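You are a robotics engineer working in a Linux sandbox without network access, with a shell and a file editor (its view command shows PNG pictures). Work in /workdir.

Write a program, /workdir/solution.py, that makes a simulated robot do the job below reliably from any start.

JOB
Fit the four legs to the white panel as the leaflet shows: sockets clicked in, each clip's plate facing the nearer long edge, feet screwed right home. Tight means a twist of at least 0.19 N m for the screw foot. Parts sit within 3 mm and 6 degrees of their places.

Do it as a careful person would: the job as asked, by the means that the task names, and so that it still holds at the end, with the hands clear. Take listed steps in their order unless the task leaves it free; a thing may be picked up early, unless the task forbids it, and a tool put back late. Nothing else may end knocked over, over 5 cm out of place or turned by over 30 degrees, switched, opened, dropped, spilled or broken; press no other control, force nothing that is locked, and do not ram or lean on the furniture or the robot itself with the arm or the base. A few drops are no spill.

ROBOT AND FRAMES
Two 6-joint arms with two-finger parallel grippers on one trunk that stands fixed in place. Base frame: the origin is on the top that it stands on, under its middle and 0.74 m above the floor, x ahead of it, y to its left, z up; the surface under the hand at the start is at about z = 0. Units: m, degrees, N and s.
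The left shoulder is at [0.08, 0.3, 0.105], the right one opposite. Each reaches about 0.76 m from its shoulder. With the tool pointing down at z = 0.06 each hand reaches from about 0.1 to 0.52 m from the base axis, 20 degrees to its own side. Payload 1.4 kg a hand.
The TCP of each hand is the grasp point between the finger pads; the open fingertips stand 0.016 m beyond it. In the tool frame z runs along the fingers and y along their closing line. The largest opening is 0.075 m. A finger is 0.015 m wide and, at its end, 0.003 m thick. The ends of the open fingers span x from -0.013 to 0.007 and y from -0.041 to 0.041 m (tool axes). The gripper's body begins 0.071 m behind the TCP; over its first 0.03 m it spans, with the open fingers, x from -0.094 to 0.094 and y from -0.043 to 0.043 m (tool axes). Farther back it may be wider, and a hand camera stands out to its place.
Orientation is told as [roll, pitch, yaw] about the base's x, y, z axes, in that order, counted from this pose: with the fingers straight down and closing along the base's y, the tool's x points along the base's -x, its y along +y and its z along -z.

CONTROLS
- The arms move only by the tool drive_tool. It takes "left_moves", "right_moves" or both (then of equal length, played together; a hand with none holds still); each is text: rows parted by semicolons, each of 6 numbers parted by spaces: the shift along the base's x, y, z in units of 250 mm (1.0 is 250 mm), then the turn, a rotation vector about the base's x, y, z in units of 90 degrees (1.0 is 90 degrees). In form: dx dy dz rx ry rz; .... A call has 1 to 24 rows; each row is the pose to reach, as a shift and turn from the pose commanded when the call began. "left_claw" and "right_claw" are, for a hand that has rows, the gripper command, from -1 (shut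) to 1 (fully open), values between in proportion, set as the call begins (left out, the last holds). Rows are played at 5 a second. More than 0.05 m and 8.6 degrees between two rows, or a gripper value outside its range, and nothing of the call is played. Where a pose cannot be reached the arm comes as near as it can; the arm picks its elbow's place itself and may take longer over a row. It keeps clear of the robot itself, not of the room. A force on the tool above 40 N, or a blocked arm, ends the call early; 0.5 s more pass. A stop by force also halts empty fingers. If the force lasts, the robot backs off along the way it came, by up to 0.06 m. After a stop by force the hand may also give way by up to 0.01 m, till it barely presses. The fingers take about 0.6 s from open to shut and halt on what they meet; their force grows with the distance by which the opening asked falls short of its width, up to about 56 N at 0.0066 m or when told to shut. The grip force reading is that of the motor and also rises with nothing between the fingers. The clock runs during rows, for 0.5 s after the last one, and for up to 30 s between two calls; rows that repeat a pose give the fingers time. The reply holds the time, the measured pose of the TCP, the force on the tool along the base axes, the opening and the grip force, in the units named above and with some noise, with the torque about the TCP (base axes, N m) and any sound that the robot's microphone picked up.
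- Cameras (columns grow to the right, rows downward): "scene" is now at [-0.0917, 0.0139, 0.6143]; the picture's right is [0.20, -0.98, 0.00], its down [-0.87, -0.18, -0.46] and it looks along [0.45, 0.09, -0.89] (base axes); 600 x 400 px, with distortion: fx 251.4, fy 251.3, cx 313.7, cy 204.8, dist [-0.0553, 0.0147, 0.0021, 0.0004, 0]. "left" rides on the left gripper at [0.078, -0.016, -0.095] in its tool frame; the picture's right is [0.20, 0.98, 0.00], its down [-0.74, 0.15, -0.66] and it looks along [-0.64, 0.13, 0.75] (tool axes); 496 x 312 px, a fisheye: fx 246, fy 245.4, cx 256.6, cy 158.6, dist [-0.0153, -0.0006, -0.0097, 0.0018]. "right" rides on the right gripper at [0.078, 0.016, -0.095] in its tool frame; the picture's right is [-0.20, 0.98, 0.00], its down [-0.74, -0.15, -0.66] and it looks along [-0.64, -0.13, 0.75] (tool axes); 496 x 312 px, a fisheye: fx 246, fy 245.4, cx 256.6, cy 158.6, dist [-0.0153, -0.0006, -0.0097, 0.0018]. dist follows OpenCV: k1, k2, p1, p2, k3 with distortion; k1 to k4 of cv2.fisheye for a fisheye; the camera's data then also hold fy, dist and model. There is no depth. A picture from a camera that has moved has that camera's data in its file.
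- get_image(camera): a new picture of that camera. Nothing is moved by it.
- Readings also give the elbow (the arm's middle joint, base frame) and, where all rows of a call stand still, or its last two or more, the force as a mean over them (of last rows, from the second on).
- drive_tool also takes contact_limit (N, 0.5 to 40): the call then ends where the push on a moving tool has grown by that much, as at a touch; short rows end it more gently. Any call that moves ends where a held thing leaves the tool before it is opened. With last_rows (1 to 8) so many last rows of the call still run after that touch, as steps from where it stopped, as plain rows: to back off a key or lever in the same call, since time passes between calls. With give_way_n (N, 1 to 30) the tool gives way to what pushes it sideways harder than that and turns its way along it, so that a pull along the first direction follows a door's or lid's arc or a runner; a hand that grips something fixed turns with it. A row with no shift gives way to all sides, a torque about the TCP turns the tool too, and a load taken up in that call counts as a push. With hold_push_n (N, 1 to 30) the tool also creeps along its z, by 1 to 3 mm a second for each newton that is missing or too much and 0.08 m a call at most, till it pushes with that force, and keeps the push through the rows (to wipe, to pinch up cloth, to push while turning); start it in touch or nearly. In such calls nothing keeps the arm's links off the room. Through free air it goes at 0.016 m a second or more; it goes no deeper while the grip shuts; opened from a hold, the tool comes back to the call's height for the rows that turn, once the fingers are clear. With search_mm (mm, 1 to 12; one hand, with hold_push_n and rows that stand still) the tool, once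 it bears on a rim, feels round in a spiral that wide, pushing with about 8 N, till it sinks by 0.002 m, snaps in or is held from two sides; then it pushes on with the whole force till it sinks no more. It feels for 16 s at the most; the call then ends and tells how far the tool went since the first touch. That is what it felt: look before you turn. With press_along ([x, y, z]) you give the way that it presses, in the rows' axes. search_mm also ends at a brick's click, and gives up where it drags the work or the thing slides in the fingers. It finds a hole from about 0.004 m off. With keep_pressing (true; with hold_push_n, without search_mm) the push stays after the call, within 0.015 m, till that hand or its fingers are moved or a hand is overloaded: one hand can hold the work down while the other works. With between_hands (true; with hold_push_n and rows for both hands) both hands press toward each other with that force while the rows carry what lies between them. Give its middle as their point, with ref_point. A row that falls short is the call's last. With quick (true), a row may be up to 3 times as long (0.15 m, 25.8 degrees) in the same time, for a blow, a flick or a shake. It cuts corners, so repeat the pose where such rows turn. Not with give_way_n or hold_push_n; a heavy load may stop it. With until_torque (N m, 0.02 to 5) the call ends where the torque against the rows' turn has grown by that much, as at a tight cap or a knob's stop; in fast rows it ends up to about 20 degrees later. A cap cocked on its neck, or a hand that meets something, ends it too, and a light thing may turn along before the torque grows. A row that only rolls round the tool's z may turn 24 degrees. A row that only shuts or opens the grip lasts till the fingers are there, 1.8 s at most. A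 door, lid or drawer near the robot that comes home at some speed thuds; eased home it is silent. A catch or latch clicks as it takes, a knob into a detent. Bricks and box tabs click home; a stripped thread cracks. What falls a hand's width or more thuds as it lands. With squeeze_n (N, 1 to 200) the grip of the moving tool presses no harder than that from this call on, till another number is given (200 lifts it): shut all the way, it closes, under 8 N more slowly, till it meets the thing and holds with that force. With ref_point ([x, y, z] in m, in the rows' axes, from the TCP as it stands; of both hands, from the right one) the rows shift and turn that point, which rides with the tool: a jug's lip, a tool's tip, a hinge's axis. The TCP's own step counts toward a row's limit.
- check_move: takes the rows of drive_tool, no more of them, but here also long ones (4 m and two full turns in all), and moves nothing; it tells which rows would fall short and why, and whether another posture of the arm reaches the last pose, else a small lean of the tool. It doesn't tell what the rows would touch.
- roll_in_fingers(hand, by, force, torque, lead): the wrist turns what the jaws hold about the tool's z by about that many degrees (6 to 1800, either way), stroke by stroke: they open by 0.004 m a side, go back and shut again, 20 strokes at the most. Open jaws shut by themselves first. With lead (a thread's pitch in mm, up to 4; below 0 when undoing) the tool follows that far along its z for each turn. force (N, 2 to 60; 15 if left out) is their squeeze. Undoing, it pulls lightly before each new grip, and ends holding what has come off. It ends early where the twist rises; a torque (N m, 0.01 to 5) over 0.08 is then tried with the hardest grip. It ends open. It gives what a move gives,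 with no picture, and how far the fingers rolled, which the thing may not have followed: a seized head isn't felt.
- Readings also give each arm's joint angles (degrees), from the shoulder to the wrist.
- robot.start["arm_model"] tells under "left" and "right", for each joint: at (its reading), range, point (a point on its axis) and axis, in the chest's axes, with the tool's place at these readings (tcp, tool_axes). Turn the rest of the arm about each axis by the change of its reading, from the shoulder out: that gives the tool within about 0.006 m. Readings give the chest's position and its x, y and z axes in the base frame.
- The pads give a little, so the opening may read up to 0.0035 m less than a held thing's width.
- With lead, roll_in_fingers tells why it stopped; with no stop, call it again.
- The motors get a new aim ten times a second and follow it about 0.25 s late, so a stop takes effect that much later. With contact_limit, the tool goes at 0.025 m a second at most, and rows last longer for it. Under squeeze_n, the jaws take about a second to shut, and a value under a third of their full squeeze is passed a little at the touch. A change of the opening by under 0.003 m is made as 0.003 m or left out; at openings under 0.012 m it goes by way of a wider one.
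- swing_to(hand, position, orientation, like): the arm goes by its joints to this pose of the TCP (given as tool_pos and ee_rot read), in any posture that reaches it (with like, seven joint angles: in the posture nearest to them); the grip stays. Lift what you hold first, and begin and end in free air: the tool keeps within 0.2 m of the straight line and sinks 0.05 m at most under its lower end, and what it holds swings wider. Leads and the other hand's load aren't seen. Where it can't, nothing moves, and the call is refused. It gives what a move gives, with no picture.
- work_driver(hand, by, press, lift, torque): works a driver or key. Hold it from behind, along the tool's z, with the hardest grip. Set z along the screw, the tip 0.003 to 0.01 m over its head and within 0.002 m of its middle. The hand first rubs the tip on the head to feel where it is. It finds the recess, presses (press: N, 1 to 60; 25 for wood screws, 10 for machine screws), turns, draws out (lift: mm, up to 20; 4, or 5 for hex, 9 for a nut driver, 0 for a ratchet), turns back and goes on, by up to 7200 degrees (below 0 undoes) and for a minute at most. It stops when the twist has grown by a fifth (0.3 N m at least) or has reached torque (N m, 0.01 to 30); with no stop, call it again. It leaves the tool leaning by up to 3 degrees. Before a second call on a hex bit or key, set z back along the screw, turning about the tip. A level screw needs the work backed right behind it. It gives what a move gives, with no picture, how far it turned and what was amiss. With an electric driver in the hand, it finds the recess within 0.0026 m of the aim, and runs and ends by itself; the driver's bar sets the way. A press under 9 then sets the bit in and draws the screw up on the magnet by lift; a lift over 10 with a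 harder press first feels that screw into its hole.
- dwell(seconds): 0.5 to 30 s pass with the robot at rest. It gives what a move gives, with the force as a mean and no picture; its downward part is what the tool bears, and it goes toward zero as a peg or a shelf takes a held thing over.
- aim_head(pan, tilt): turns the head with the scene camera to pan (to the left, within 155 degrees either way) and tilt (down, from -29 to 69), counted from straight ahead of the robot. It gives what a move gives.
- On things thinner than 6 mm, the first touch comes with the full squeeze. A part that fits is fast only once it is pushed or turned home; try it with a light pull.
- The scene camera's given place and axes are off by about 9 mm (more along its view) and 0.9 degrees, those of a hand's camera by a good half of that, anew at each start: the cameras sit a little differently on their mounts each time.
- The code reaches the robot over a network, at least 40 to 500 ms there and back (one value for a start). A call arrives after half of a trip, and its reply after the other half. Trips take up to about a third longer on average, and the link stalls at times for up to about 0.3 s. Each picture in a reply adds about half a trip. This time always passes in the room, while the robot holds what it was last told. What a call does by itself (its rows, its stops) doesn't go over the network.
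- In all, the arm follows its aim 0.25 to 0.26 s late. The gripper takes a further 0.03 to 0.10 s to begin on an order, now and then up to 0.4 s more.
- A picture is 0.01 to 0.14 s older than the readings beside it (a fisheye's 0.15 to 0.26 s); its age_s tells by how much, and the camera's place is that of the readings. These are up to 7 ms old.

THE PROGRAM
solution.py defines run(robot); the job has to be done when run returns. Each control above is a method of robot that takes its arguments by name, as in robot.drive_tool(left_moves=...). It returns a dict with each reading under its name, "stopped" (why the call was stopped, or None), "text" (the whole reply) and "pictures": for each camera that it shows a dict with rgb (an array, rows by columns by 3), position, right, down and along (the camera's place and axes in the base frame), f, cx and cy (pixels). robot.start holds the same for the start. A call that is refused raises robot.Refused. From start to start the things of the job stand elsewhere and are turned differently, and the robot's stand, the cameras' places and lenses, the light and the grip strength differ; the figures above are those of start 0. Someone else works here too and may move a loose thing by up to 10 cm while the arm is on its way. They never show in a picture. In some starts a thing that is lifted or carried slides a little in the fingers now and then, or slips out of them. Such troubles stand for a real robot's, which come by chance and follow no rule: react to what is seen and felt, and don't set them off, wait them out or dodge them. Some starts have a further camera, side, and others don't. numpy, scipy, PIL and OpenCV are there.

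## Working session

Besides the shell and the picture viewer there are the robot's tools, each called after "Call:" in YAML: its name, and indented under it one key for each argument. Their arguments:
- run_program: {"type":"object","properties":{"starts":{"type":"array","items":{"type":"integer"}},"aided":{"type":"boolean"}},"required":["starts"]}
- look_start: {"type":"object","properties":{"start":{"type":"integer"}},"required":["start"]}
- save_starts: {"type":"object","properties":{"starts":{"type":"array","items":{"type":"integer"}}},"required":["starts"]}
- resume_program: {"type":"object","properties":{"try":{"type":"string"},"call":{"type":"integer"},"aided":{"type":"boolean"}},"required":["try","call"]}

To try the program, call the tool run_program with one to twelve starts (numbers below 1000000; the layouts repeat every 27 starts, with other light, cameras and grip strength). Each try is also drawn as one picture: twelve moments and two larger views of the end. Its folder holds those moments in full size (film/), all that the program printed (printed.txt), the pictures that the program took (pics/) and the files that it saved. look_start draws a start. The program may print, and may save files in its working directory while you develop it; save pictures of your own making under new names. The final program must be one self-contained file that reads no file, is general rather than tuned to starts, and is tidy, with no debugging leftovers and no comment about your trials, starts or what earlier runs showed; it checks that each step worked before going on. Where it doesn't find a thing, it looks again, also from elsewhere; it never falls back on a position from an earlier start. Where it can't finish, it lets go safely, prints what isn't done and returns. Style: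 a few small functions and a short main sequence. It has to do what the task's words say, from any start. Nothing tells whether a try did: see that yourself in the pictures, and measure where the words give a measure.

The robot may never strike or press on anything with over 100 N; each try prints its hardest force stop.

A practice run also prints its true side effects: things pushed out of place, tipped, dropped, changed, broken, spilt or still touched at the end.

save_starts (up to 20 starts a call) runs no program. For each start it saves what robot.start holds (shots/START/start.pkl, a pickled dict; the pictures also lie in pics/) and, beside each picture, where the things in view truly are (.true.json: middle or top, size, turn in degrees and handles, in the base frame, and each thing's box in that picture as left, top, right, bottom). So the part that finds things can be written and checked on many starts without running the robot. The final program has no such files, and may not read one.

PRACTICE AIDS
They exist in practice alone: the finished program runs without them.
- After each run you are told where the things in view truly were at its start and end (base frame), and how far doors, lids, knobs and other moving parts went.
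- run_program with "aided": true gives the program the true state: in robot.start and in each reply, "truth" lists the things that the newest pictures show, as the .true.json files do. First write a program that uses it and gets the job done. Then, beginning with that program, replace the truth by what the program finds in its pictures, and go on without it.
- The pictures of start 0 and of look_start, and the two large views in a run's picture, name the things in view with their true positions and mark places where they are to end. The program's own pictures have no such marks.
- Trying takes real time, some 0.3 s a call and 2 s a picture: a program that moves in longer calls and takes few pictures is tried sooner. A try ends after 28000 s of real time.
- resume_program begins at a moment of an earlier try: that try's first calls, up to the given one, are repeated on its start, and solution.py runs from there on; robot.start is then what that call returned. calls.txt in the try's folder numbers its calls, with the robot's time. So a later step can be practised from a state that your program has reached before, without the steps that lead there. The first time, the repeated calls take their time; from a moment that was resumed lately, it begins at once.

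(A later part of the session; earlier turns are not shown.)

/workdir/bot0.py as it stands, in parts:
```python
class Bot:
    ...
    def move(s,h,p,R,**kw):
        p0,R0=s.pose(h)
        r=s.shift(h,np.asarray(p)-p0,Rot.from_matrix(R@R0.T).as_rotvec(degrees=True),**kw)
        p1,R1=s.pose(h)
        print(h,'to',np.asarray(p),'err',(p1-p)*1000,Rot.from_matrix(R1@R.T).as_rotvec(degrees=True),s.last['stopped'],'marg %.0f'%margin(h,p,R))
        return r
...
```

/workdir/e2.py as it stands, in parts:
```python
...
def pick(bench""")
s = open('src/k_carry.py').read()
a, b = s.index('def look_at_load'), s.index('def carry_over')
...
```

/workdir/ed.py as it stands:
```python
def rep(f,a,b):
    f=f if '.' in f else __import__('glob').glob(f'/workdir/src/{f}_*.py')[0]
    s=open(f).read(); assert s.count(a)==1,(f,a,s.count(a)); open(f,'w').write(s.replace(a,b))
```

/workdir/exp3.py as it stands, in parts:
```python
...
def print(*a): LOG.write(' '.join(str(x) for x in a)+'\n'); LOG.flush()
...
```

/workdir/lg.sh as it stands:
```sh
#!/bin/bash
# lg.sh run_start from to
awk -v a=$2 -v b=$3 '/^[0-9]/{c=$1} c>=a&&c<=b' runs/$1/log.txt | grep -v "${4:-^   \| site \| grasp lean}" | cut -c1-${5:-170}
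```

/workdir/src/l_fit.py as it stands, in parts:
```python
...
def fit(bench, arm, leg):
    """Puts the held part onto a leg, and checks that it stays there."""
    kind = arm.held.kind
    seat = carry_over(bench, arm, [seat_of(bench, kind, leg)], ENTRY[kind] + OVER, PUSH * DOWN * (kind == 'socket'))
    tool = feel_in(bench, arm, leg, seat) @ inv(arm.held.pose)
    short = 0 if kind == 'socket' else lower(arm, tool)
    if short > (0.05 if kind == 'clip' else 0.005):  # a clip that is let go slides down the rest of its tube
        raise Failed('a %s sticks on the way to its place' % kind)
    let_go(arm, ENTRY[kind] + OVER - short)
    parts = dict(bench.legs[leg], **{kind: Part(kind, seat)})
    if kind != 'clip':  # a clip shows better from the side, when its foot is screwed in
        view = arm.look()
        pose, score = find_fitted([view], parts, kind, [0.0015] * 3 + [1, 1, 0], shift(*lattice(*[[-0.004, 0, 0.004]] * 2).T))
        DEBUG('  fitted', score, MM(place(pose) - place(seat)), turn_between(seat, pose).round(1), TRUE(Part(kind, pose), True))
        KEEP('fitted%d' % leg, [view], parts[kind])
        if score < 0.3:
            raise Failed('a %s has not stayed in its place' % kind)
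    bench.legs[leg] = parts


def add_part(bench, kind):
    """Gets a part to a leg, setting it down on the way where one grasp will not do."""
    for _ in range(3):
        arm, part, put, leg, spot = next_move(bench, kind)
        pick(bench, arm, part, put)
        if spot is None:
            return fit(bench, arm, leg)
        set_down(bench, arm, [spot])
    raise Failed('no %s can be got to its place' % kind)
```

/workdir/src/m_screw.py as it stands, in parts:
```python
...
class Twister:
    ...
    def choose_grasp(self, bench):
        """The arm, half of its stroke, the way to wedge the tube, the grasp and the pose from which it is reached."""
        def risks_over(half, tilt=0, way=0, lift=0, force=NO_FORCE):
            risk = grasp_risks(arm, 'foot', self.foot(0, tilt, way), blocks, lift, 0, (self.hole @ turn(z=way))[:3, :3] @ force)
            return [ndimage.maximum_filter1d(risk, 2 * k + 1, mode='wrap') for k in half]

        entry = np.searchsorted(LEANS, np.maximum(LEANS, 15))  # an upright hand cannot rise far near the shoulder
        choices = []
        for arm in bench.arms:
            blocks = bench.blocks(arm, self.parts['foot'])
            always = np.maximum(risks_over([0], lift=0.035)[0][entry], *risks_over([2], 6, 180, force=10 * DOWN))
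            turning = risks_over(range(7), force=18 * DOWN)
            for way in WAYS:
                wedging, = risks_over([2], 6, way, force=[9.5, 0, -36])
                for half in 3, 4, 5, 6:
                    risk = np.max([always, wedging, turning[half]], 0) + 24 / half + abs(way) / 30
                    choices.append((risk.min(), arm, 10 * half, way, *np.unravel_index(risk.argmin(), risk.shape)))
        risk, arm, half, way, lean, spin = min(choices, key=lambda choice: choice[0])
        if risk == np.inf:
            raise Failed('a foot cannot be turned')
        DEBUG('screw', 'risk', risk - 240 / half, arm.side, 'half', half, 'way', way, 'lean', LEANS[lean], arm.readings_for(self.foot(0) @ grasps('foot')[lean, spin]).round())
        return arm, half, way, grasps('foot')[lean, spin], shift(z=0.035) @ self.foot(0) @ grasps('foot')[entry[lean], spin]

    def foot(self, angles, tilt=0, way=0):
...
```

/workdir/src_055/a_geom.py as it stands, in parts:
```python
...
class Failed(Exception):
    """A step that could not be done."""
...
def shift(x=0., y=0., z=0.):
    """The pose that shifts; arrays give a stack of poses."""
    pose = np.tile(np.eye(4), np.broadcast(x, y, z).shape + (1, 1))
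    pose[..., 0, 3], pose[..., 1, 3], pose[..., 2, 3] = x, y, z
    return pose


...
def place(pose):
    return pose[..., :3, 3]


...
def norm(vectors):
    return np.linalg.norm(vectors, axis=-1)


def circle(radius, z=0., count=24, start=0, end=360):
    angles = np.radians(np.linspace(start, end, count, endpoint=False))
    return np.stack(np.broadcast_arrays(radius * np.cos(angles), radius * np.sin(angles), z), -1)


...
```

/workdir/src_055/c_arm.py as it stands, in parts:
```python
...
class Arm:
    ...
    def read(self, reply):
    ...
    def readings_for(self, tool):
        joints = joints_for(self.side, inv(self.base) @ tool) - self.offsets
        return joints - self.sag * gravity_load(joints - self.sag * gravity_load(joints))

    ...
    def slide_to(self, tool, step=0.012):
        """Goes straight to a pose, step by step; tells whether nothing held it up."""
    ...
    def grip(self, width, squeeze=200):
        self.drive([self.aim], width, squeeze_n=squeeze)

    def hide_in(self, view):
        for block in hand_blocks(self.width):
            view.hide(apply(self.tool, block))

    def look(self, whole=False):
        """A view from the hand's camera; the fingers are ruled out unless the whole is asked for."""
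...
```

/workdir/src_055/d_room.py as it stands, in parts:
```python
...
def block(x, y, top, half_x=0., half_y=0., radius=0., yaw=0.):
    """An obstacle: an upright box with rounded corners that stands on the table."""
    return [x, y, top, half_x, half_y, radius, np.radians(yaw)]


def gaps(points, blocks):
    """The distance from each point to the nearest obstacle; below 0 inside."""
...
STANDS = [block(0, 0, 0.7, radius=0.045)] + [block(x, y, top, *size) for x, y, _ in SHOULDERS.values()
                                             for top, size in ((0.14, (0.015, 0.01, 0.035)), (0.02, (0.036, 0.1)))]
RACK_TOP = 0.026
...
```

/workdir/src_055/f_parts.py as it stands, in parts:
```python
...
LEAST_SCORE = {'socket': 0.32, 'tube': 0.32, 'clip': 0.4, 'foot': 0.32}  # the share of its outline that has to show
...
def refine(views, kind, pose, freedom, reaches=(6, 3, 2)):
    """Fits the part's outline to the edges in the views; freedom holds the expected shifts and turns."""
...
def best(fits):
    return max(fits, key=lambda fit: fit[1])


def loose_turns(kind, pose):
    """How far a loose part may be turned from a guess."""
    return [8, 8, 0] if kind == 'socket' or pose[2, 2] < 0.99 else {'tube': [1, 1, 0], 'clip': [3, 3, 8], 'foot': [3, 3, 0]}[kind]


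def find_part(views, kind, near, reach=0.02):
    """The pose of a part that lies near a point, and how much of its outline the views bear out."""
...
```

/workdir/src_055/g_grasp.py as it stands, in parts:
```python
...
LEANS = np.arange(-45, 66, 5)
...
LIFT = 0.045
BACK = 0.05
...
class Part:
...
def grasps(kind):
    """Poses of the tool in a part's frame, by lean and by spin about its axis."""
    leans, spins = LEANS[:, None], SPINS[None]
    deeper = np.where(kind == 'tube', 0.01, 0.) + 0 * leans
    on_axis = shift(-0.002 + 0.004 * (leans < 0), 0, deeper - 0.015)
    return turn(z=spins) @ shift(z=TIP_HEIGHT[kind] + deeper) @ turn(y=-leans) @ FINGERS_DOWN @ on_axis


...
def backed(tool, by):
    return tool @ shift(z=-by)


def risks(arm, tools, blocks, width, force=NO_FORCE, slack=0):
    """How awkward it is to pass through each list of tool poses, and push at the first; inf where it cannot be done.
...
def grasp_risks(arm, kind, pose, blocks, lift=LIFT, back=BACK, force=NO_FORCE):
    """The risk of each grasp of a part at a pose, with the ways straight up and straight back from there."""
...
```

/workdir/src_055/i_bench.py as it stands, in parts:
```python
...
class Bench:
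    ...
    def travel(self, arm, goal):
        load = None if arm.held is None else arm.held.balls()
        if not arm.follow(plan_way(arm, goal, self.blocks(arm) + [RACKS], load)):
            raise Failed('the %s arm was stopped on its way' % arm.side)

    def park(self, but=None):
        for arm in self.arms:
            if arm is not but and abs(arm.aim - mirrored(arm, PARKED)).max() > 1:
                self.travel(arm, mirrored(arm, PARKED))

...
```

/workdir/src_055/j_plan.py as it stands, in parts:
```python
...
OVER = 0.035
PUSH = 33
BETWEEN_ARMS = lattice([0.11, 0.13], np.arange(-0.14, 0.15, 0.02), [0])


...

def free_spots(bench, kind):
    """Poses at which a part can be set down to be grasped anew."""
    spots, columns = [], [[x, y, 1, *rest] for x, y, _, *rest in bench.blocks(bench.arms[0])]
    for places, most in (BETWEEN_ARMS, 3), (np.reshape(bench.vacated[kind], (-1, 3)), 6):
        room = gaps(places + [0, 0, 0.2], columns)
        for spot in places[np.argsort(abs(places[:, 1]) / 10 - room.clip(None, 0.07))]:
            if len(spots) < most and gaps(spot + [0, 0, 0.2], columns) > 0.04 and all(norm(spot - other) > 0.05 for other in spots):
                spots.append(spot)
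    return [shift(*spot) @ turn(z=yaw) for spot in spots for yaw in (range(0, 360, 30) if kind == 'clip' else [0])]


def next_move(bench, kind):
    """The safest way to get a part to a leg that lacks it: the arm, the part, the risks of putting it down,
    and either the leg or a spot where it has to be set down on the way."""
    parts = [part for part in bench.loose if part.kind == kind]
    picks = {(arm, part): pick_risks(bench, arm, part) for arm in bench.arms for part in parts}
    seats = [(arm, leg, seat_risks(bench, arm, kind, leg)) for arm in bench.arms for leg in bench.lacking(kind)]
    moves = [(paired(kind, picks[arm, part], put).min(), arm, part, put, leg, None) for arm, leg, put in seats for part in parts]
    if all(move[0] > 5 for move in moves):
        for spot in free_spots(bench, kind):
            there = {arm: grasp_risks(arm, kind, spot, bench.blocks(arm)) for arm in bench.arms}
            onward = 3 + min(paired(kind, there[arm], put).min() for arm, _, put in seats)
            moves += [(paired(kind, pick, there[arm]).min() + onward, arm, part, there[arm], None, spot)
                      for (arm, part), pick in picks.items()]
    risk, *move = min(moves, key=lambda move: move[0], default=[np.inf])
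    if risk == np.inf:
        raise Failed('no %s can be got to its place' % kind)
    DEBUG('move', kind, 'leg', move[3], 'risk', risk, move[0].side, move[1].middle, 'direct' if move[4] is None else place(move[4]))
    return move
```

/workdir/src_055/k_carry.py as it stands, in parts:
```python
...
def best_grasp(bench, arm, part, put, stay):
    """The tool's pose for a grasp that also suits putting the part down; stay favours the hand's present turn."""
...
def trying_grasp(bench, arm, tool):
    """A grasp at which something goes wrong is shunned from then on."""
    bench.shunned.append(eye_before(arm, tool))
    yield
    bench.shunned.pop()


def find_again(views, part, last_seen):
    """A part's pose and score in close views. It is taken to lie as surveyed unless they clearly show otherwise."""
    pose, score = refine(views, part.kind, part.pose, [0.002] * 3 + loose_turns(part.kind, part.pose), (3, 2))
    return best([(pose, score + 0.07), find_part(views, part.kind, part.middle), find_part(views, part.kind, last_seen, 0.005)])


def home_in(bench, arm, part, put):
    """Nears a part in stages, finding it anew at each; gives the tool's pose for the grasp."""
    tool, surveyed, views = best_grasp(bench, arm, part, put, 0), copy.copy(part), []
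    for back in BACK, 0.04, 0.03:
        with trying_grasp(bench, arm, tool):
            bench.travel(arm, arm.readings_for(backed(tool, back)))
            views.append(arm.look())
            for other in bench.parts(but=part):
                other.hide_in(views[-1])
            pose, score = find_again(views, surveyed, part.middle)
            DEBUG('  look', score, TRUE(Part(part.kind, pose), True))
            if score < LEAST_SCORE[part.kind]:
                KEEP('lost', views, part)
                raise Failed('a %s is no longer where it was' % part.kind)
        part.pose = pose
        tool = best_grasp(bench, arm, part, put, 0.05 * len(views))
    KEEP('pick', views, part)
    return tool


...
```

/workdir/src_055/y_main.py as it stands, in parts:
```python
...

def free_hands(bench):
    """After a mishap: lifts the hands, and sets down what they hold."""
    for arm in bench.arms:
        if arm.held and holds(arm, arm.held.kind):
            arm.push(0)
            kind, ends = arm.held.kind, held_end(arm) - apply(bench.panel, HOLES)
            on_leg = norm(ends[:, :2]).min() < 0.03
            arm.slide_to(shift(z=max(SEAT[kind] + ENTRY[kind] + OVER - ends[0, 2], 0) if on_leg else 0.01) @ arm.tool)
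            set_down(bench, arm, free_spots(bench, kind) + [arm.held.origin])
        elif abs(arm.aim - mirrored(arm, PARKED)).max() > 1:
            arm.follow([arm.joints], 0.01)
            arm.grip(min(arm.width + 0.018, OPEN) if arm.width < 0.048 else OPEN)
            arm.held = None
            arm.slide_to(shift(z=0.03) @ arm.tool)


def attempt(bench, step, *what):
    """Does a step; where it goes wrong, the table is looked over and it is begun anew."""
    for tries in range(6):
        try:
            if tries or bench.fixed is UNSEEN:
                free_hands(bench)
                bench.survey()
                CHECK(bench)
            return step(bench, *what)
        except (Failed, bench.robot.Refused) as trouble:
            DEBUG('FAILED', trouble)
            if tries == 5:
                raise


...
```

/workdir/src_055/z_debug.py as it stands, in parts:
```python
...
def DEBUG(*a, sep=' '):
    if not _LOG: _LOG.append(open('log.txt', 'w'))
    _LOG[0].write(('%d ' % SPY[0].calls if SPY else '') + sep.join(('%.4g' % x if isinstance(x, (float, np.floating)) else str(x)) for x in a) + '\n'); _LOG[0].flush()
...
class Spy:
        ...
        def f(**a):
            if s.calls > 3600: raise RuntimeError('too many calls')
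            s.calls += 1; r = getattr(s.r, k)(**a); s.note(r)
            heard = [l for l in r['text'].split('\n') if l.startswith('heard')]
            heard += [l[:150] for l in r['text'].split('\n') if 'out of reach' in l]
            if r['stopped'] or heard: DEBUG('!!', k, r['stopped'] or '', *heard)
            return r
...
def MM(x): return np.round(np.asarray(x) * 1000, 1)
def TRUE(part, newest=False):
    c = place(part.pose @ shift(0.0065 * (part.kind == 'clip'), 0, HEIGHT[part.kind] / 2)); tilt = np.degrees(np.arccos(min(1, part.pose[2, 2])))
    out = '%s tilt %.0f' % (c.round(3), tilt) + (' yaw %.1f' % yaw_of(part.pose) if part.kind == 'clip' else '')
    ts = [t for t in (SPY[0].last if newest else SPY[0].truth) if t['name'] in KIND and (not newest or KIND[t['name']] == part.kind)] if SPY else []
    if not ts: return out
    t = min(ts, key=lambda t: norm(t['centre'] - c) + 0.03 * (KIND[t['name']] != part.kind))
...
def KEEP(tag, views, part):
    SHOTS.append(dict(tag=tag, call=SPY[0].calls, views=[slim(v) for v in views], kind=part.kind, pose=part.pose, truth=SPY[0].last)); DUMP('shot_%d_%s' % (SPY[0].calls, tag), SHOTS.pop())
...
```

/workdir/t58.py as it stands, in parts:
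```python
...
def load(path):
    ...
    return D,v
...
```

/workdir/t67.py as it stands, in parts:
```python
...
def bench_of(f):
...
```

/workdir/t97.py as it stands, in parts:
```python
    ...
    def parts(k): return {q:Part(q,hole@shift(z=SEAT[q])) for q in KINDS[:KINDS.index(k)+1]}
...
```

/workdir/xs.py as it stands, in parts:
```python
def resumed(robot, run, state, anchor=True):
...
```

```bash
cd /workdir; python - <<'E'
from ed import rep
rep('l','if score < 0.3:\n            raise Failed(\'a %s has not','if score < 0.38:\n            raise Failed(\'a %s has not')
rep('j','''def free_spots(bench, kind):
    """Poses at which a part can be set down to be grasped anew."""
    spots, columns = [], [[x, y, 1, *rest] for x, y, _, *rest in bench.blocks(bench.arms[0])]
    for places, most in (BETWEEN_ARMS, 3), (np.reshape(bench.vacated[kind], (-1, 3)), 6):
        room = gaps(places + [0, 0, 0.2], columns)
        for spot in places[np.argsort(abs(places[:, 1]) / 10 - room.clip(None, 0.07))]:
            if len(spots) < most and gaps(spot + [0, 0, 0.2], columns) > 0.04 and all(norm(spot - other) > 0.05 for other in spots):
                spots.append(spot)
''','''def room_at(places, blocks):
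    """How far places on the table lie from what stands on it, up to 7 cm."""
    return gaps(places + [0, 0, 0.2], [[x, y, 1, *rest] for x, y, _, *rest in blocks]).clip(None, 0.07)


def free_spots(bench, kind):
    """Poses at which a part can be set down to be grasped anew."""
    spots, blocks = [], bench.blocks(bench.arms[0])
    for places, most in (BETWEEN_ARMS, 3), (np.reshape(bench.vacated[kind], (-1, 3)), 6):
        for spot in places[np.argsort(abs(places[:, 1]) / 10 - room_at(places, blocks))]:
            if len(spots) < most and room_at(spot, blocks) > 0.04 and all(norm(spot - other) > 0.05 for other in spots):
                spots.append(spot)
''')
rep('j','''    and either the leg or a spot where it has to be set down on the way."""''','''    and either the leg or a spot where it has to be set down on the way. None where there is no way."""''')
rep('j','''    if risk == np.inf:
        raise Failed('no %s can be got to its place' % kind)
    DEBUG('move', kind, 'leg', move[3], 'risk', risk, move[0].side, move[1].middle, 'direct' if move[4] is None else place(move[4]))
    return move
''','''    if risk < np.inf: DEBUG('move', kind, 'leg', move[3], 'risk', risk, move[0].side, move[1].middle, 'direct' if move[4] is None else place(move[4]))  # DEBUG
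    return move if risk < np.inf else None


def best_drag(bench, clip):
    """The arm, the fingers' pose in the ring and the slide that best bring a clip to where it can be grasped."""
    in_ring = grasps('clip')[abs(LEANS - 5) <= 15].reshape(-1, 4, 4)
    tools, drags = clip.pose @ in_ring, []
    blocks = {arm: bench.blocks(arm, clip) for arm in bench.arms}
    for slide in circle(0.04, count=12):
        room = room_at(place(clip.pose) + [slide / 2, slide], blocks[bench.arms[0]] + STANDS)
        after = min(grasp_risks(arm, 'clip', shift(*slide) @ clip.pose, blocks[arm]).min() for arm in bench.arms)
        for arm in bench.arms * int(room.min() > 0.022):
            way = [tools, backed(tools, BACK), shift(*slide) @ tools, shift(*slide + [0, 0, LIFT]) @ tools]
            risk = risks(arm, way, blocks[arm], RING_WIDTH) + min(after, 15) - room.sum() / 0.005
            drags.append((risk.min(), arm, in_ring[risk.argmin()], slide))
    risk, *drag = min(drags, key=lambda drag: drag[0], default=[np.inf])
    if risk == np.inf:
        raise Failed('a clip is out of reach')
    DEBUG('drag', risk, drag[0].side, drag[2], drag[0].readings_for(clip.pose @ drag[1]).round())
    return drag
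''')
rep('j',"PUSH = 33\n","PUSH = 33\nRING_WIDTH = 0.008  # of the fingers, when they are to fit into a clip's ring but not through its gap\n")
rep('k','''def home_in(bench, arm, part, put):
    """Nears a part in stages, finding it anew at each; gives the tool's pose for the grasp."""
    tool, surveyed, views = best_grasp(bench, arm, part, put, 0), copy.copy(part), []
    for back in BACK, 0.04, 0.03:
        with trying_grasp(bench, arm, tool):
            bench.travel(arm, arm.readings_for(backed(tool, back)))
            views.append(arm.look())
            for other in bench.parts(but=part):
                other.hide_in(views[-1])
            pose, score = find_again(views, surveyed, part.middle)
            DEBUG('  look', score, TRUE(Part(part.kind, pose), True))
            if score < LEAST_SCORE[part.kind]:
                KEEP('lost', views, part)
                raise Failed('a %s is no longer where it was' % part.kind)
        part.pose = pose
''','''def home_in(bench, arm, part, put):
    """Nears a part in stages, finding it anew at each; gives the tool's pose for the grasp."""
    tool, surveyed, views = best_grasp(bench, arm, part, put, 0), copy.copy(part), []
    for back in BACK, 0.04, 0.03:
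        with trying_grasp(bench, arm, tool):
            bench.travel(arm, arm.readings_for(backed(tool, back)))
            views.append(arm.look())
            for other in bench.parts(but=part):
                other.hide_in(views[-1])
            part.pose = find_again(views, surveyed, part.middle)
''')
rep('k','''    """A part's pose and score in close views. It is taken to lie as surveyed unless they clearly show otherwise."""
    pose, score = refine(views, part.kind, part.pose, [0.002] * 3 + loose_turns(part.kind, part.pose), (3, 2))
    return best([(pose, score + 0.07), find_part(views, part.kind, part.middle), find_part(views, part.kind, last_seen, 0.005)])
''','''    """A part's pose in close views. It is taken to lie as surveyed unless they clearly show otherwise."""
    kind = part.kind
    pose, score = refine(views, kind, part.pose, [0.002] * 3 + loose_turns(kind, part.pose), (3, 2))
    pose, score = best([(pose, score + 0.07), find_part(views, kind, part.middle), find_part(views, kind, last_seen, 0.005)])
    DEBUG('  look', score, TRUE(Part(kind, pose), True))
    if score < LEAST_SCORE[kind]:
        KEEP('lost', views, part)
        raise Failed('a %s is no longer where it was' % kind)
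    return pose
''')
s=open('src/k_carry.py').read().rstrip('\n')
s+='''


def drag_free(bench, clip):
    """Draws a clip that lies too near something away from it, with the fingertips in its ring."""
    arm, in_ring, slide = best_drag(bench, clip)
    bench.park(but=arm)
    arm.grip(RING_WIDTH)
    bench.travel(arm, arm.readings_for(backed(clip.pose @ in_ring, BACK)))
    tool = find_again([arm.look()], clip, clip.middle) @ in_ring
    if arm.slide_to(backed(tool, 0.03)) and arm.slide_to(tool, 0.006) and not arm.slide_to(shift(*slide) @ tool, 0.008):
        bench.fixed.append(block(*(place(arm.tool) + slide)[:2], RACK_TOP, radius=0.008))
    DEBUG('  dragged', MM(place(arm.tool) - place(tool)), arm.force)
    arm.slide_to(shift(*-slide / 8 + [0, 0, LIFT]) @ arm.tool)


'''
open('src/k_carry.py','w').write(s)
rep('l','''        arm, part, put, leg, spot = next_move(bench, kind)
        pick''','''        move = next_move(bench, kind)
        if move is None:
            break
        arm, part, put, leg, spot = move
        pick''')
rep('l','''    raise Failed('no %s can be got''','''    clips = [part for part in bench.loose if part.kind == kind == 'clip']
    if clips:
        drag_free(bench, clips[bench.surveys % len(clips)])
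    raise Failed('no %s can be got''')
rep('y','for tries in range(6):','for tries in range(TRIES):')
rep('y','if tries == 5:','if tries == TRIES - 1:')
rep('y','def free_hands','TRIES = 9\n\n\ndef free_hands')
E
cat > x27.py <<'E'
@guarded
def run(robot):
    bench = resumed(robot, '055', 1059)
    attempt(bench, add_part, 'clip')
    bench.park()
E
./mk.sh xs.py x27.py; python - <<'E'
from t67 import *
import time
b=bench_of('runs/055_start353/state_1059.pkl'); S.DEBUG=print
t=time.time(); print(best_drag(b,[p for p in b.loose if p.kind=='clip'][0])[1].round(2)); print(time.time()-t)
E
grep -n "^1059\|^1060\|^1058" runs/055_start353/calls.txt | cut -c1-150; sed -n 1058,1061p runs/055_start353/calls.txt | cut -c1-150
```

```text
drag -14.379612396906 right [-0.04  0.    0.  ] [ 54.   8. 123.  56.  -1.  -4.]
[[-0.85  0.5  -0.15  0.  ]
 [ 0.49  0.87  0.09 -0.  ]
 [ 0.17  0.   -0.98  0.02]
 [ 0.    0.    0.    1.  ]]
1.027432918548584
1058:1058 1068.5 s get_image
1059:1059 1083.0 s drive_tool
1060:1060 1085.9 s drive_tool
1058 1068.5 s get_image
1059 1083.0 s drive_tool
1060 1085.9 s drive_tool
1061 1086.7 s drive_tool
```

Call:
resume_program:
  try: "055_start353"
  call: 1059
  aided: true

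```text
start 353: the program ran to its end; ended at 1318 s after 224 calls; force stops 0; side effects: none; picture: runs/056_start353/film.png
truly, at the start (base frame, m): leg tube middle [0.428, 0.298, 0.048], turned 135.0 degrees; plinth clip middle [0.282, -0.154, 0.039], turned -47.0 degrees; leg tube middle [0.265, 0.266, 0.048], turned -169.0 degrees; plinth clip middle [0.259, -0.22, 0.035], turned -90.0 degrees; leg tube middle [0.339, 0.628, 0.048], turned 139.0 degrees; plinth clip middle [0.259, -0.295, 0.035], turned -90.0 degrees; leg tube middle [0.417, 0.519, 0.048], turned -153.0 degrees; plinth clip middle [0.243, -0.367, 0.038], turned 66.0 degrees; leg socket middle [0.194, 0.376, 0.02], turned -50.0 degrees; screw foot middle [0.099, 0.07, 0.019], turned 176.0 degrees; leg socket middle [0.157, 0.47, 0.02], turned 157.0 degrees; screw foot middle [0.183, -0.448, 0.019], turned -111.0 degrees; leg socket middle [0.265, 0.495, 0.034], turned -90.0 degrees; screw foot middle [0.375, -0.436, 0.019], turned -88.0 degrees; leg socket middle [0.264, 0.662, 0.02], turned 140.0 degrees; screw foot middle [0.418, -0.3, 0.019], turned -53.0 degrees
truly, at the end (base frame, m): leg tube middle [0.405, 0.201, 0.071], turned 122.0 degrees; plinth clip middle [0.259, -0.002, 0.055], turned -82.0 degrees; leg tube middle [0.405, 0.0, 0.071], turned 149.0 degrees; plinth clip middle [0.411, 0.201, 0.055], turned 96.0 degrees; leg tube middle [0.265, -0.001, 0.071], turned 37.0 degrees; plinth clip middle [0.411, 0.0, 0.055], turned 97.0 degrees; leg tube middle [0.266, 0.201, 0.071], turned 142.0 degrees; plinth clip middle [0.26, 0.2, 0.055], turned -84.0 degrees; leg socket middle [0.265, 0.0, 0.026], turned -174.0 degrees; screw foot middle [0.099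, 0.07, 0.019], turned 176.0 degrees; leg socket middle [0.405, 0.2, 0.026], turned 64.0 degrees; screw foot middle [0.183, -0.448, 0.019], turned -111.0 degrees; leg socket middle [0.265, 0.2, 0.026], turned -175.0 degrees; screw foot middle [0.375, -0.436, 0.019], turned -88.0 degrees; leg socket middle [0.405, 0.0, 0.026], turned -3.0 degrees; screw foot middle [0.418, -0.3, 0.019], turned -53.0 degrees
```

```bash
cd /workdir; ./lg.sh 056_start353 1000 1400 'hop|push|way|  fits| site |^   ' 170 | head -30
```

```text
1059 drag -14.38 right [-0.04  0.    0.  ] [ 54.   8. 123.  56.  -1.  -4.]
1063   look 0.8669 [ 0.179 -0.136  0.01 ] tilt 2 yaw 89.9 | ok off [-15   0   1] tilt 0 yaw 91
1075   dragged [-40.7   0.7   1.6] [ 0.1 -1.3  2.5]
1079 FAILED no clip can be got to its place
1174 site foot 0.876 {'foot': 0.88, 'socket': 0.39} [ 0.17  -0.452  0.025] tilt 2 | ok off [-13  -4   6] tilt 0 yaw -111
1174 site foot 0.8423 {'foot': 0.84, 'socket': 0.39} [0.084 0.07  0.021] tilt 1 | ok off [-15   0   2] tilt 0 yaw 176
1174 site clip 0.8219 {'clip': 0.82} [ 0.143 -0.136  0.01 ] tilt 0 yaw 81.6 | ok off [-16   0   1] tilt 0 yaw 82
1174 site foot 0.7898 {'foot': 0.79, 'socket': 0.41} [ 0.361 -0.439  0.026] tilt 2 | ok off [-14  -3   7] tilt 0 yaw -88
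1174 site foot 0.7566 {'foot': 0.76, 'socket': 0.41} [ 0.404 -0.302  0.023] tilt 4 | ok off [-14  -2   4] tilt 3 yaw -53
1174 survey
   foot [ 0.17  -0.452  0.025] tilt 2 | ok off [-13  -4   6] tilt 0 yaw -111
   foot [0.084 0.07  0.021] tilt 1 | ok off [-15   0   2] tilt 0 yaw 176
   clip [ 0.143 -0.136  0.01 ] tilt 0 yaw 81.6 | ok off [-16   0   1] tilt 0 yaw 82
   foot [ 0.361 -0.439  0.026] tilt 2 | ok off [-14  -3   7] tilt 0 yaw -88
   foot [ 0.404 -0.302  0.023] tilt 4 | ok off [-14  -2   4] tilt 3 yaw -53
1175 CHECKPOINT
1175 move clip leg 3 risk 8.062 left [ 0.1424 -0.142   0.0103] direct
1177   grasp lean 35 risk 8.062 [-77.  20. 108.  13.   7.   8.]
1181   look 0.6364 [ 0.143 -0.136  0.009] tilt 2 yaw 82.0 | ok off [-16   0   0] tilt 0 yaw 82
1181   grasp lean 35 risk 9.669 [-77.  19. 110.  11.   7.   7.]
1184   look 0.5849 [ 0.143 -0.136  0.009] tilt 2 yaw 81.7 | ok off [-16   0   0] tilt 0 yaw 82
1184   grasp lean 35 risk 8.93 [-77.  19. 110.  11.   7.   8.]
1187   look 0.5995 [ 0.143 -0.136  0.009] tilt 2 yaw 81.7 | ok off [-16   0   0] tilt 0 yaw 82
1187   grasp lean 35 risk 8.703 [-77.  19. 110.  11.   7.   8.]
1193   shut [-0.6 -0.7 -0.4] [-2.  -1.  -0.1] 39.4
1198   fits 0.462 0.4638
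1198   load [ 1.   0.2 -1.6] [0.4 1.2 1.9] 39.4 [ 0.14  -0.135  0.055] tilt 0 yaw 79.9 | ok off [-16   0   2] tilt 0 yaw 79
1198   carry risk 1.6 [-43. -26. 115.  67. -30. -57.]
1201   fits 0.4746 0.4729
1201   load [-0.8  0.4  1. ] [0.4 0.2 0.6] 39.4 [0.245 0.197 0.161] tilt 1 yaw -174.6 | ok off [-13   0  -1] tilt 1 yaw -175
```

```bash
cd /workdir; cat t69.py; python t69.py 055 | cut -c1-200; grep -B3 -A3 "!! drive" runs/055_start377/log.txt | cut -c1-200 | head -30
```

```text
import glob,re,sys
for d in sorted(glob.glob(f'runs/{sys.argv[1]}_start*')):
    out=d.split('start')[1]
    for l in open(d+'/log.txt'):
        w=l.split()
        if 'screw risk' in l: out+=' || %s w%s:'%(w[4][0],w[8])
        if ' tighten ' in l:
            m=re.search(r' s \S+/(\d+) t .* rel (\d+)',l)
            out+=' %d'%round(100*float(w[4]))+('r%s/%s'%(m[2],m[1]) if m else '')
        if len(w)>3 and w[1]=='clip' and l[0]!=' ':
            out+=' c%d'%round(float(w[3])); m=re.search(r' s \S+/(\d+) t .* rel (\d+)',l)
            if m and int(m[1])>1: out+='(TILT%s)'%m[1]
            last=m
        if 'CHECKPOINT' in l and out[-1]!='.' and 'c' in out: out+=' r%s.'%last[2] if last else '.'
    print(out)
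186   mouth 0.8389 [ 0.5  1.2 -0.3]
198     push 10 [-0.6 -0.3 -5.6] [0.6 0.7 6.6]
199     push 18 [-1.  -0.2 -8. ] [ 1.8 -0.3 14.1]
200 !! drive_tool  heard: snap
200     push 24 [ -1.1  -0.4 -12.4] [ 0.  -0.9 18.8]
202    hop [0.6 1.2] True [  0.3   0.6 -12. ] [-0.4  0.6  4.5]
210   fitted 0.7431 [0.3 0.5 0.8] [ 0.   1.4 -0. ] [0.261 0.245 0.026] tilt 1 | ok off [-4 -5  0] tilt 1 yaw -144
--
251     push 18 [-0.5 -0.2 -8.2] [ 0.  -0.6 15. ]
252     push 24 [ -0.6   0.  -10.3] [-1.  -0.4 19.7]
253     push 30 [ -2.8   2.1 -14.2] [-0.7 -0.1 25.9]
254 !! drive_tool stopped in row 2 (left hand): the force on the tool passed its limit at 40 N (the readings are from after the stop); the commanded pose is now the measured one heard: snap
255     push 33 [ -0.2  -0.8 -12.1] [ 0.3  0.2 -1. ]
257    hop [0.  0.3] True [ -0.4  -0.3 -13. ] [ 0.4 -0.1  5. ]
265   fitted 0.7686 [-0.2 -0.5  0.2] [0.3 0.3 0. ] [0.255 0.044 0.026] tilt 0 | ok off [-10  -6   0] tilt 0 yaw 166
--
293   load [-0.5 -0.   0.2] [ 0.  -0.6 -0. ] 38.7 [0.397 0.242 0.072] tilt 0 | ok off [-4 -7 -2] tilt 0 yaw 161
293   mouth 0.6285 [ 0.6  1.6 -1.8]
305     push 10 [-0.6 -0.8 -6.2] [2.1 0.4 7.6]
306 !! drive_tool  heard: snap
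306     push 18 [ -1.3  -0.9 -13. ] [-2.8 -0.5 12.8]
308    hop [0.6 1.5] True [  0.2   0.4 -13.8] [-0.7 -0.5  3.2]
316   fitted 0.7533 [ 0.1  0.5 -0.4] [-0.2  1.  -0. ] [0.4   0.242 0.025] tilt 1 | ok off [-4 -8 -1] tilt 0 yaw 161
--
343   mouth 0.3932 [ 0.   0.6 -1.6]
354     push 10 [-0.7  0.5 -7.8] [-1.1  1.4  7.6]
355     push 18 [ -1.4   0.9 -10.1] [-0.1  1.1 16.4]
356 !! drive_tool  heard: snap
356     push 24 [ -2.1   0.3 -15.2] [ 0.2  0.3 21.5]
358    hop [0.  0.6] True [ -0.6  -0.2 -14.3] [0.2 0.9 3.5]Traceback (most recent call last):
  File "/workdir/t69.py", line 9, in <module>
    out+=' %d'%round(100*float(w[4]))+('r%s/%s'%(m[2],m[1]) if m else '')
                         ~~~~~^^^^^^
ValueError: could not convert string to float: '[-1.8'
```

```bash
cd /workdir; cat src/e_cal.py
```

```text
# ---------------------------------------------------------------- the panel, and calibration on it

PANEL_TOP, PANEL_HALF = 0.018, (0.12, 0.15)
HOLES = np.array([[0.07, -0.1, 0], [0.07, 0.1, 0], [-0.07, -0.1, 0], [-0.07, 0.1, 0]])
HOLE_RADIUS = 0.0073
CELL = 0.004
MAP = lattice(np.arange(-0.12, 0.72, CELL), np.arange(-0.68, 0.96, CELL)).reshape(210, -1, 2)


def map_points(z):
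    return np.dstack([MAP, np.full(MAP.shape[:2], z)]).reshape(-1, 3)


def from_above(view, z):
    """The view's colours on a level map at height z, and the cells that it shows."""
    pixels = view.project(map_points(z)).reshape(MAP.shape).astype(np.float32)
    return cv2.remap(view.rgb, pixels, None, cv2.INTER_LINEAR), view.shows(pixels)


def head_view(robot, pan, tilt):
    robot.aim_head(pan=pan, tilt=tilt)
    picture = robot.get_image(camera='scene')['pictures']['scene']
    return View(picture, given_pose(picture))


def find_panel(view):
    """The rough pose of the white oblong with wood around it, or None."""
    rgb, seen = from_above(view, PANEL_TOP)
    blue = rgb[..., BLUE] / (rgb[..., RED] + 1)
    wood = np.median(blue[seen & (MAP[..., 0] > 0) & (MAP[..., 0] < 0.45) & (abs(MAP[..., 1]) < 0.5)])
    white = np.float32(seen & (blue > 1.35 * wood) & (rgb[..., RED] > 0.6 * np.median(rgb[seen][:, RED])))
    cells = np.c_[lattice(*[np.arange(-50, 51) * CELL] * 2), np.zeros(101 ** 2)]
    fits = []
    for yaw in range(-20, 21, 2):
        beyond = (abs(apply(turn(z=-yaw), cells)[:, :2]) - PANEL_HALF).max(1).reshape(101, 101)
        inside, around = (beyond < 0) & (beyond > -0.03), (beyond > 0) & (beyond < 0.025)
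        score = cv2.filter2D(white, -1, inside / inside.sum() - around / around.sum(), borderType=cv2.BORDER_CONSTANT)
        fits.append((score.max(), yaw, *MAP.reshape(-1, 2)[score.argmax()]))
    score, yaw, x, y = max(fits)
    return shift(x, y, PANEL_TOP) @ turn(z=yaw) if score > 0.5 else None


def panel_outline(panel, eye):
    """Points on the holes' rims and the panel's edges, with the ways to the white side and along them."""
    rim = circle(1, count=16)
    points, inwards = [hole + HOLE_RADIUS * rim for hole in HOLES], [rim] * 4
    for axis, sign in (0, 1), (0, -1), (1, 1), (1, -1):
        out, along = sign * np.eye(3)[axis], np.eye(3)[1 - axis]
        steps = np.linspace(0.03, PANEL_HALF[1 - axis] - 0.01, 10)
        if axis == 1 or (place(inv(panel) @ eye) - PANEL_HALF[axis] * out) @ out < 0:  # the long sides are white too
            points.append(PANEL_HALF[axis] * out + np.r_[steps, -steps][:, None] * along)
            inwards.append(np.tile(-out, (20, 1)))
    return np.vstack(points), np.vstack(inwards), np.cross(np.vstack(inwards), [0, 0, 1])


def panel_edges(view, panel, reach):
    """Measures the panel's outline: points in its frame, the pixels where they show and the normals there."""
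    points, inwards, along = panel_outline(panel, view.pose)
    rotation = panel[:3, :3].T
    found, normals, rise = view.edges(apply(panel, points), inwards @ rotation, along @ rotation, reach, BLUE)
    return points[rise > 8], found[rise > 8], normals[rise > 8]


def panel_holes(view, panel, reach):
    """As panel_edges, for the holes' middles alone, which can be told from much farther off."""
    blue = view.rgb[..., BLUE]
    around = cv2.morphologyEx(blue, cv2.MORPH_CLOSE, cv2.getStructuringElement(cv2.MORPH_ELLIPSE, (29, 29)))
    _, labels, stats, middles = cv2.connectedComponentsWithStats(np.uint8(blue < 0.72 * around))
    spots = [np.full(2, -999.)]
    for k, (_, _, width, height, area) in enumerate(stats):
        if 12 < area < 600 and area > 0.55 * width * height:
            ring = sample(blue, middles[k] + circle(max(width, height) / 2 + 4)[:, :2])
            if ring.std() < 0.08 * ring.mean() and ring.mean() > np.percentile(blue, 60):
                spots.append(middles[k])
    spots, expected = np.array(spots), view.project(apply(panel, HOLES))
    slides = (spots[:, None] - expected).reshape(-1, 2)
    misses = norm(expected[:, None] + slides[:, None, None] - spots)
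    best = np.argmin(misses.min(2).clip(0, 15).sum(1) + 10 * (norm(slides) / reach) ** 2)
    met = misses[best].min(1) < 15
    met &= met.sum() >= 3
    found = spots[misses[best].argmin(1)[met]]
    return np.repeat(HOLES[met], 2, 0), np.repeat(found, 2, 0), np.tile(np.eye(2), (met.sum(), 1))


def fingertips(arm, views):
    """The tips of the open fingers in the tool's frame, and their pixels: what stays dark in all views."""
    tips = np.array([[0.005, side * (OPEN / 2 + 0.0014), 0.015] for side in (-1, 1)])
    still, pixels = np.percentile([view.rgb[..., RED] for view in views], 70, axis=0).astype(np.float32), []
    for corner in np.int32(views[0].project(tips, arm.given_mount)) - [45, 30]:
        patch = cv2.resize(still[corner[1]:corner[1] + 80, corner[0]:corner[0] + 90], None, fx=4, fy=4)
        labels = ndimage.label(patch < (np.percentile(patch[-20:], 10) + np.percentile(patch[:160], 60)) / 2)[0]
        rows, columns = np.nonzero(labels == np.bincount(labels[-1])[1:].argmax() + 1)
        pixels.append(corner + np.array([columns[rows < rows.min() + 8].mean(), rows.min() - 0.5]) / 4 - 0.375)
    return tips, np.array(pixels)


def calibration_postures(arm, panel, blocks, lens, random, count=9):
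    """Postures, as unlike as may be, from which the hand's camera sees all four holes."""
    bearing = np.degrees(np.arctan2(*(place(panel) - SHOULDERS[arm.side])[1::-1]))
    joints = random.uniform([bearing - 60, -35, 30, 30, -40, -105], [bearing + 60, 50, 130, 84, 40, 105], (40000, 6))
    joints = joints[gravity_load(joints)[:, 1] > 1]  # with less load, the shoulder falls through its play
    cameras = tool_at(arm.side, joints) @ arm.given_mount
    pixels = lens.project(apply(panel, HOLES), cameras)
    roomy = ndimage.distance_transform_edt(lens.free) > 12
    good = sample(np.uint8(roomy), pixels).all(1) & (place(cameras)[:, 2] < 0.3)
    good &= norm(place(cameras) - place(panel)) < 0.42
    joints = joints[good]
    joints = joints[clearance(arm, joints, blocks) > 0.03]
    if len(joints) < count:
        raise Failed('the %s hand has no view of the panel' % arm.side)
    chosen = [np.argmin(norm(joints - arm.joints))]
    while len(chosen) < count:
        chosen.append(norm((joints[:, None] - joints[chosen]) / joints.std(0)).min(1).argmax())
    return sorted(joints[chosen], key=lambda q: q[5])


def calibrate(views, rough):
    """Fits each arm's joint offsets, sag and camera mount to its views of the panel; gives the panel's pose,
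    or None where the views do not agree."""
    tips = {arm: fingertips(arm, views[arm]) for arm in views}

    def adopt(x):
        for arm, own in zip(views, x[3:].reshape(-1, 20)):
            arm.offsets = own[:6] * [1.5, 0.7, 1, 2, 2, 3.5]
            arm.sag = np.r_[0, [0.03, 0.09, 0.15] + own[6:9] * [0.03, 0.06, 0.12], 0, 0]
            arm.mount = arm.given_mount @ shift(*own[9:12] * 0.004) @ turn(*own[12:15] * 0.5)
            stand = shift(*SHOULDERS[arm.side])
            arm.base = stand @ shift(*own[15:18] * 0.003) @ turn(*own[18:] * 0.5 - [0, 0.5]) @ inv(stand)
            for view, tool in zip(views[arm], arm.true_tool(np.array([view.joints for view in views[arm]]))):
                view.pose = tool @ arm.mount
        return shift(*x[:2] * 0.01) @ rough @ turn(z=x[2] * 2)

    def residuals(x):
        panel = adopt(x)
        misses = [((view.project(apply(panel, points)) - found) * normals).sum(1) / noise for view, points, found, normals in marks]
        for arm, (points, found) in tips.items():
            misses += [(views[arm][0].project(points, arm.mount) - found).ravel() / 2] * 40
        return np.concatenate(misses)

    x = np.zeros(3 + 20 * len(views))
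    for measure, reach, noise in (panel_holes, 40, 8), (panel_holes, 15, 2), (panel_edges, 4, 1), (panel_edges, 2, 1):
        panel = adopt(x)
        marks = [(view, *measure(view, panel, reach)) for arm in views for view in views[arm]]
        x = solve(residuals, x)
    misses = abs(residuals(x))
    DUMP('cal', dict(rough=rough, mounts=[arm.given_mount for arm in views], views=[[slim(v) for v in views[arm]] for arm in views]))  # DEBUG
    DEBUG('cal', np.median(misses) * noise, len(misses), place(adopt(x)), x[2] * 2, x[3:].reshape(-1, 20).round(1), misses[-164:-156] * 2)
    agreed = np.median(misses) < 1 and len(misses) > 50 * len(marks)
    panel = adopt(x * agreed)
    return panel if agreed else None
```

```bash
cd /workdir; python - <<'E'
from ed import rep
rep('t69.py',"""out+=' %d'%round(100*float(w[4]))+""","""out+=' %d'%round(100*float(l.split(']')[1].split()[0]))+""")
E
python t69.py 055 | cut -c1-260
```

```text
351 || l w0: 20r319/1 22r314/1 26r314/1 c-10 c-2 r314. || l w0: 20r85/1 24r81/1 c1 r80. || l w0: 24r81/1 25r75/2 c-5 c-4 c0 r75. || l w30: 16r352/1 21r346/1 26r346/2 c-11 c-2 r346.
353
358 || l w0: 23r245/1 24r240/2 c-4 c-6 c-5 c-1 r241. || l w0: 21r92/1 22r87/1 25r87/1 c-8 c-4 c-2 r87. || l w0: 21r311/2 20r305/2 23r306/2 c-11 c-3 c-2 r305. || l w0: 20r252/1 22r247/1 25r246/1 c-9 c0 r247.
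363 || l w0: 21r123/1 26r120/1 c-1 r120. || l w0: 21r15/1 25r11/1 c2 r11. || l w0: 21r294/1 23r289/1 23r289/1 c-9 c-7 c-1 r288. || l w-30: 16r185/2 20r180/2 23r178/2 c-11 c-5 c-3 c-1 r178.
367 || l w0: 22r203/1 24r199/1 c1 r199. || l w0: 23r262/2 25r257/1 c-1 r258. || l w0: 22r257/1 19r250/2 20r251/2 23r250/1 c-14 c-1 r251. || l w0: 19r345/1 24r339/1 c-3 c-3 c-2 r339.
368 || l w0: 19r46/1 25r41/1 c0 r41. || l w0: 22r86/1 25r82/1 c-3 c-3 c-2 r83. || l w0: 19r308/1 23r300/1 23r301/1 c-6 c0 r301. || l w0: 19r269/2 24r264/2 24r263/2 c-9 c-4 c-3 c-1 r264.
371 || l w0: 22r89/1 24r84/1 24r84/1 c-9 c-5 c-2 r84. || l w0: 20r300/1 24r294/2 26r294/1 c-24 c-23 c-10 c-4 c-2 r294. || l w0: 19r90/1 20r83/2 21r84/2 22r84/2 c-15 c-2 r84. || l w0: 21r83/2 22r80/1 24r77/2 c-8 c-1 r77.
372 || l w0: 22r115/1 21r109/1 20r109/1 24r109/1 c-18 c-2 r109. || l w0: 19r85/2 24r82/2 c-6 c-8 c-6 c-2 r81.
374 || l w0: 20r180/1 24r174/1 c-2 r175. || l w0: 21r158/1 20r152/1 19r152/1 20r152/1 r175. || l w0: 23r152/1 19r152/1 22r152/1 22r152/1 c-41 c-10 c-1 r152. || l w0: 22r356/1 23r351/1 24r351/1 c-2 r352. || l w0: 22r119/1 26r116/2 c-2 r116.
375 || r w0: 21r206/2 21r201/2 24r201/2 c-13 c-4 c-3 c-4 c-3 c-1 r201. || l w0: 19r277/1 22r272/2 24r272/1 c-8 c0 r272. || r w0: 20r286/1 24r281/1 c-4 c-3 c-2 r282. || l w0: 23r23/1 25r18/1 c1 r18.
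376 || l w0: 21r49/1 24r46/1 c-3 c-1 r46. || l w0: 22r133/1 24r130/1 c-9 c-3 c0 r130. || l w0: 20r8/1 21r4/1 24r4/1 c-5 c-1 r4. || l w0: 20r346/2 23r341/2 25r341/2 c-11 c-10 c-8 c-1 r341.
377 || l w0: 23r188/1 22r183/1 26r183/1 c-5 c-6 c-3 c0 r183. || l w0: 18r230/2 21r223/2 24r223/2 c-6 c-5 c-1 r223. || l w0: 21r204/1 24r200/2 23r199/2 c-8 c-1 r200. || l w0: 21r121/2 22r114/2 25r114/2 c-10 c-2 r115.
```

```bash
cd /workdir; ls *.md *.txt 2>/dev/null; grep -h " stroke \| tighten " runs/055_start371/log.txt | cut -c1-230 | head -34
```

```text
o0.txt
o1.txt
p1.txt
p2.txt
940    stroke 0.06918 [-1.3 -0.3 17.1] [ 1.3 -2.1 -1.4]
947    stroke 0.06997 [ 0.1 -0.5 17.5] [ 0.4 -2.  -2.9]
954    stroke 0.05033 [ 0.4  0.4 16.5] [ 0.5 -1.7 -2.3]
961    stroke 0.04 [ 0.1 -0.5 14.5] [ 1.4 -1.3 -3.8]
969    stroke 0.02944 [-0.9  0.  17.5] [-0.2 -1.2 -2.1]
976    stroke 0.05045 [ 0.7 -0.5 16.4] [ 0.7 -1.4 -3.5]
984    stroke 0.03003 [ 0.3 -1.1 17.5] [ 0.1 -1.2 -2. ]
991    stroke 0.08004 [ 0.1 -0.2 16.8] [ 0.5 -1.3 -2.1]
998    stroke 0.08965 [-0.3 -1.  16.5] [ 1.7 -2.2 -2.8]
1005    stroke 0.08997 [ 0.2 -1.  16.4] [ 1.3 -2.  -2.9]
1012    stroke 0.1397 [-0.4  0.1 17.1] [ 0.2 -0.7 -2.4]
1032    tighten 0.25 37.73 [-1.7  7.2  6.8  5.   9.1 -0.2] 0.2184 [0.11 0.09 0.1  0.12 0.11 0.28 0.18 0.26 0.17 0.17 0.25] [ 6.9 -0.8 31.8] [-4.6  1.2 -7.9] c 2/4 f 96/6 s -11/1 t 7/6 z 0.115 rel 89
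1052    tighten 0.24 37.52 [-1.8  7.1  6.9  4.8  9.1  0. ] 0.2352 [0.14 0.18 0.27 0.22 0.18 0.26 0.29 0.14 0.3  0.21 0.21] [ 6.4  0.5 31.8] [-5.6  0.9 -8.6] c -5/4 f 53/7 s -17/1 t -31/7 z 0.115 rel 84
1068    tighten 0.23 38.06 [-1.8  7.2  7.   5.4  7.4  0.7] 0.2433 [0.12 0.17 0.34 0.26 0.25 0.19 0.23] [ 5.5  0.2 33. ] [-5.1  0.8 -7.5] c -9/4 f 25/6 s -21/1 t -59/6 z 0.115 rel 84
1176    stroke 0.05769 [-1.5  0.5 16. ] [-2.6 -0.4 -5. ]
1183    stroke 0.06906 [-1.7  0.2 16.4] [-2.5 -1.2 -4.9]
1191    stroke 0.06304 [-0.7  0.8 16.3] [-3.5  0.2 -4.4]
1198    stroke 0.05888 [-1.6 -0.1 14.2] [-3.5 -1.5 -5.3]
1205    stroke 0.07805 [-1.6  0.6 15.4] [-2.5 -0.2 -5.1]
1213    stroke 0.04166 [-0.1 -1.1 15.1] [-1.8 -0.9 -6.8]
1221    stroke 0.08051 [-2.   0.2 14.3] [-1.6  0.1 -5.8]
1228    stroke 0.06523 [-0.9 -0.3 16. ] [-2.9 -0.9 -4.2]
1235    stroke 0.09545 [-1.   0.  15.1] [-3.   0.2 -4.6]
1242    stroke 0.07914 [-1.6 -0.4 15.1] [-3.1 -0.8 -4.5]
1249    stroke 0.0812 [-0.4  0.9 16. ] [-2.6  0.3 -2.8]
1269    tighten 0.25 42 [ 1.3  8.7  6.2  1.6 -6.5  3.9] 0.2009 [0.07 0.11 0.19 0.1  0.17 0.16 0.17 0.17 0.2  0.27 0.23] [-6.2  0.5 29.5] [ -0.9   1.2 -11.4] c -15/4 f -171/7 s 29/1 t -111/7 z 0.115 rel 300
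1290    tighten 0.24 42 [ 1.2  8.5  6.1  1.6 -6.6  4.2] 0.2366 [0.19 0.21 0.19 0.22 0.24 0.21 0.22 0.25 0.23 0.27 0.24] [-6.4 -0.2 29. ] [ -0.5   1.9 -13.5] c -21/3 f 145/7 s 24/2 t -149/7 z 0.115 rel 294
1305    tighten 0.23 42 [ 1.3  8.5  6.6  1.3 -3.5  3.5] 0.2567 [0.17 0.25 0.29 0.25 0.33 0.26] [-6.9 -1.4 28.6] [ -0.2   2.5 -12.3] c -25/4 f 121/7 s 21/1 t -173/7 z 0.115 rel 294
1480    stroke 0.04591 [-1.4 -1.7 15.4] [-1.4 -1.2 -2.7]
1487    stroke 0.05335 [-1.3  0.4 17.1] [-1.7 -0.  -2.7]
1494    stroke 0.02197 [-0.3 -1.  17. ] [-1.8 -0.1 -2.3]
1501    stroke 0.07982 [ 0.1 -0.1 16.8] [-1.1 -0.7 -2.9]
1509    stroke 0.0199 [ 0.   0.1 15.6] [-1.7  0.8 -3.2]
1516    stroke -0.005974 [-1.8  1.1 14.6] [-0.9  0.3 -3.6]
```

```bash
cd /workdir; for s in 371 375 374 358; do grep -B1 "screw risk" runs/055_start$s/log.txt | head -5 | cut -c1-120; done; python - <<'E'
import pickle
D=pickle.load(open('runs/055_start371/shot_'+[f for f in __import__('os').listdir('runs/055_start371') if f.endswith('clip.pkl')][0][5:],'rb'))
print([t for t in D['truth'] if 'foot' in t['name']][0])
E
ls x*.py; grep -l "hold\|other" x*.py
```

```text
929 CHECKPOINT
929 screw risk 1.399 left half 60 way 0 lean 5 [-50.  16.  82.  75.  -3. -18.]
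--
1165 CHECKPOINT
1165 screw risk 2.822 left half 60 way 0 lean 30 [-39.  15.  87.  48. -11. -15.]
881 CHECKPOINT
881 screw risk 1.439 right half 60 way 0 lean 10 [56. 19. 77. 71.  3. 14.]
--
1167 CHECKPOINT
1167 screw risk 0.9026 left half 60 way 0 lean 20 [-16.   8.  93.  58.   1.  -3.]
971 CHECKPOINT
971 screw risk 1.274 left half 60 way 0 lean 5 [-51.  15.  83.  74.  -3. -17.]
--
1159 CHECKPOINT
1159 screw risk 2.334 left half 60 way 0 lean 25 [-39.  18.  80.  54. -10. -14.]
1121 CHECKPOINT
1121 screw risk 0.8955 left half 60 way 0 lean 20 [ 8.  5. 96. 56. -0.  1.]
--
1352 CHECKPOINT
1352 screw risk 1.334 left half 60 way 0 lean 5 [-37.  -1. 101.  72.   0.  -4.]
{'name': 'screw foot', 'centre': [0.265, 0.25, 0.114], 'size': [0.051, 0.051, 0.038], 'yaw': 26.0, 'tilt': 0, 'foot_top_z': [0.095, 0.133]}
x1.py
x10.py
x11.py
x12.py
x13.py
x14.py
x15.py
x16.py
x17.py
x18.py
x19.py
x2.py
x20.py
x21.py
x22.py
x23.py
x24.py
x25.py
x26.py
x27.py
x3.py
x4.py
x5.py
x6.py
x7.py
x7a.py
x8.py
x9.py
x9a.py
xs.py
x19.py
```

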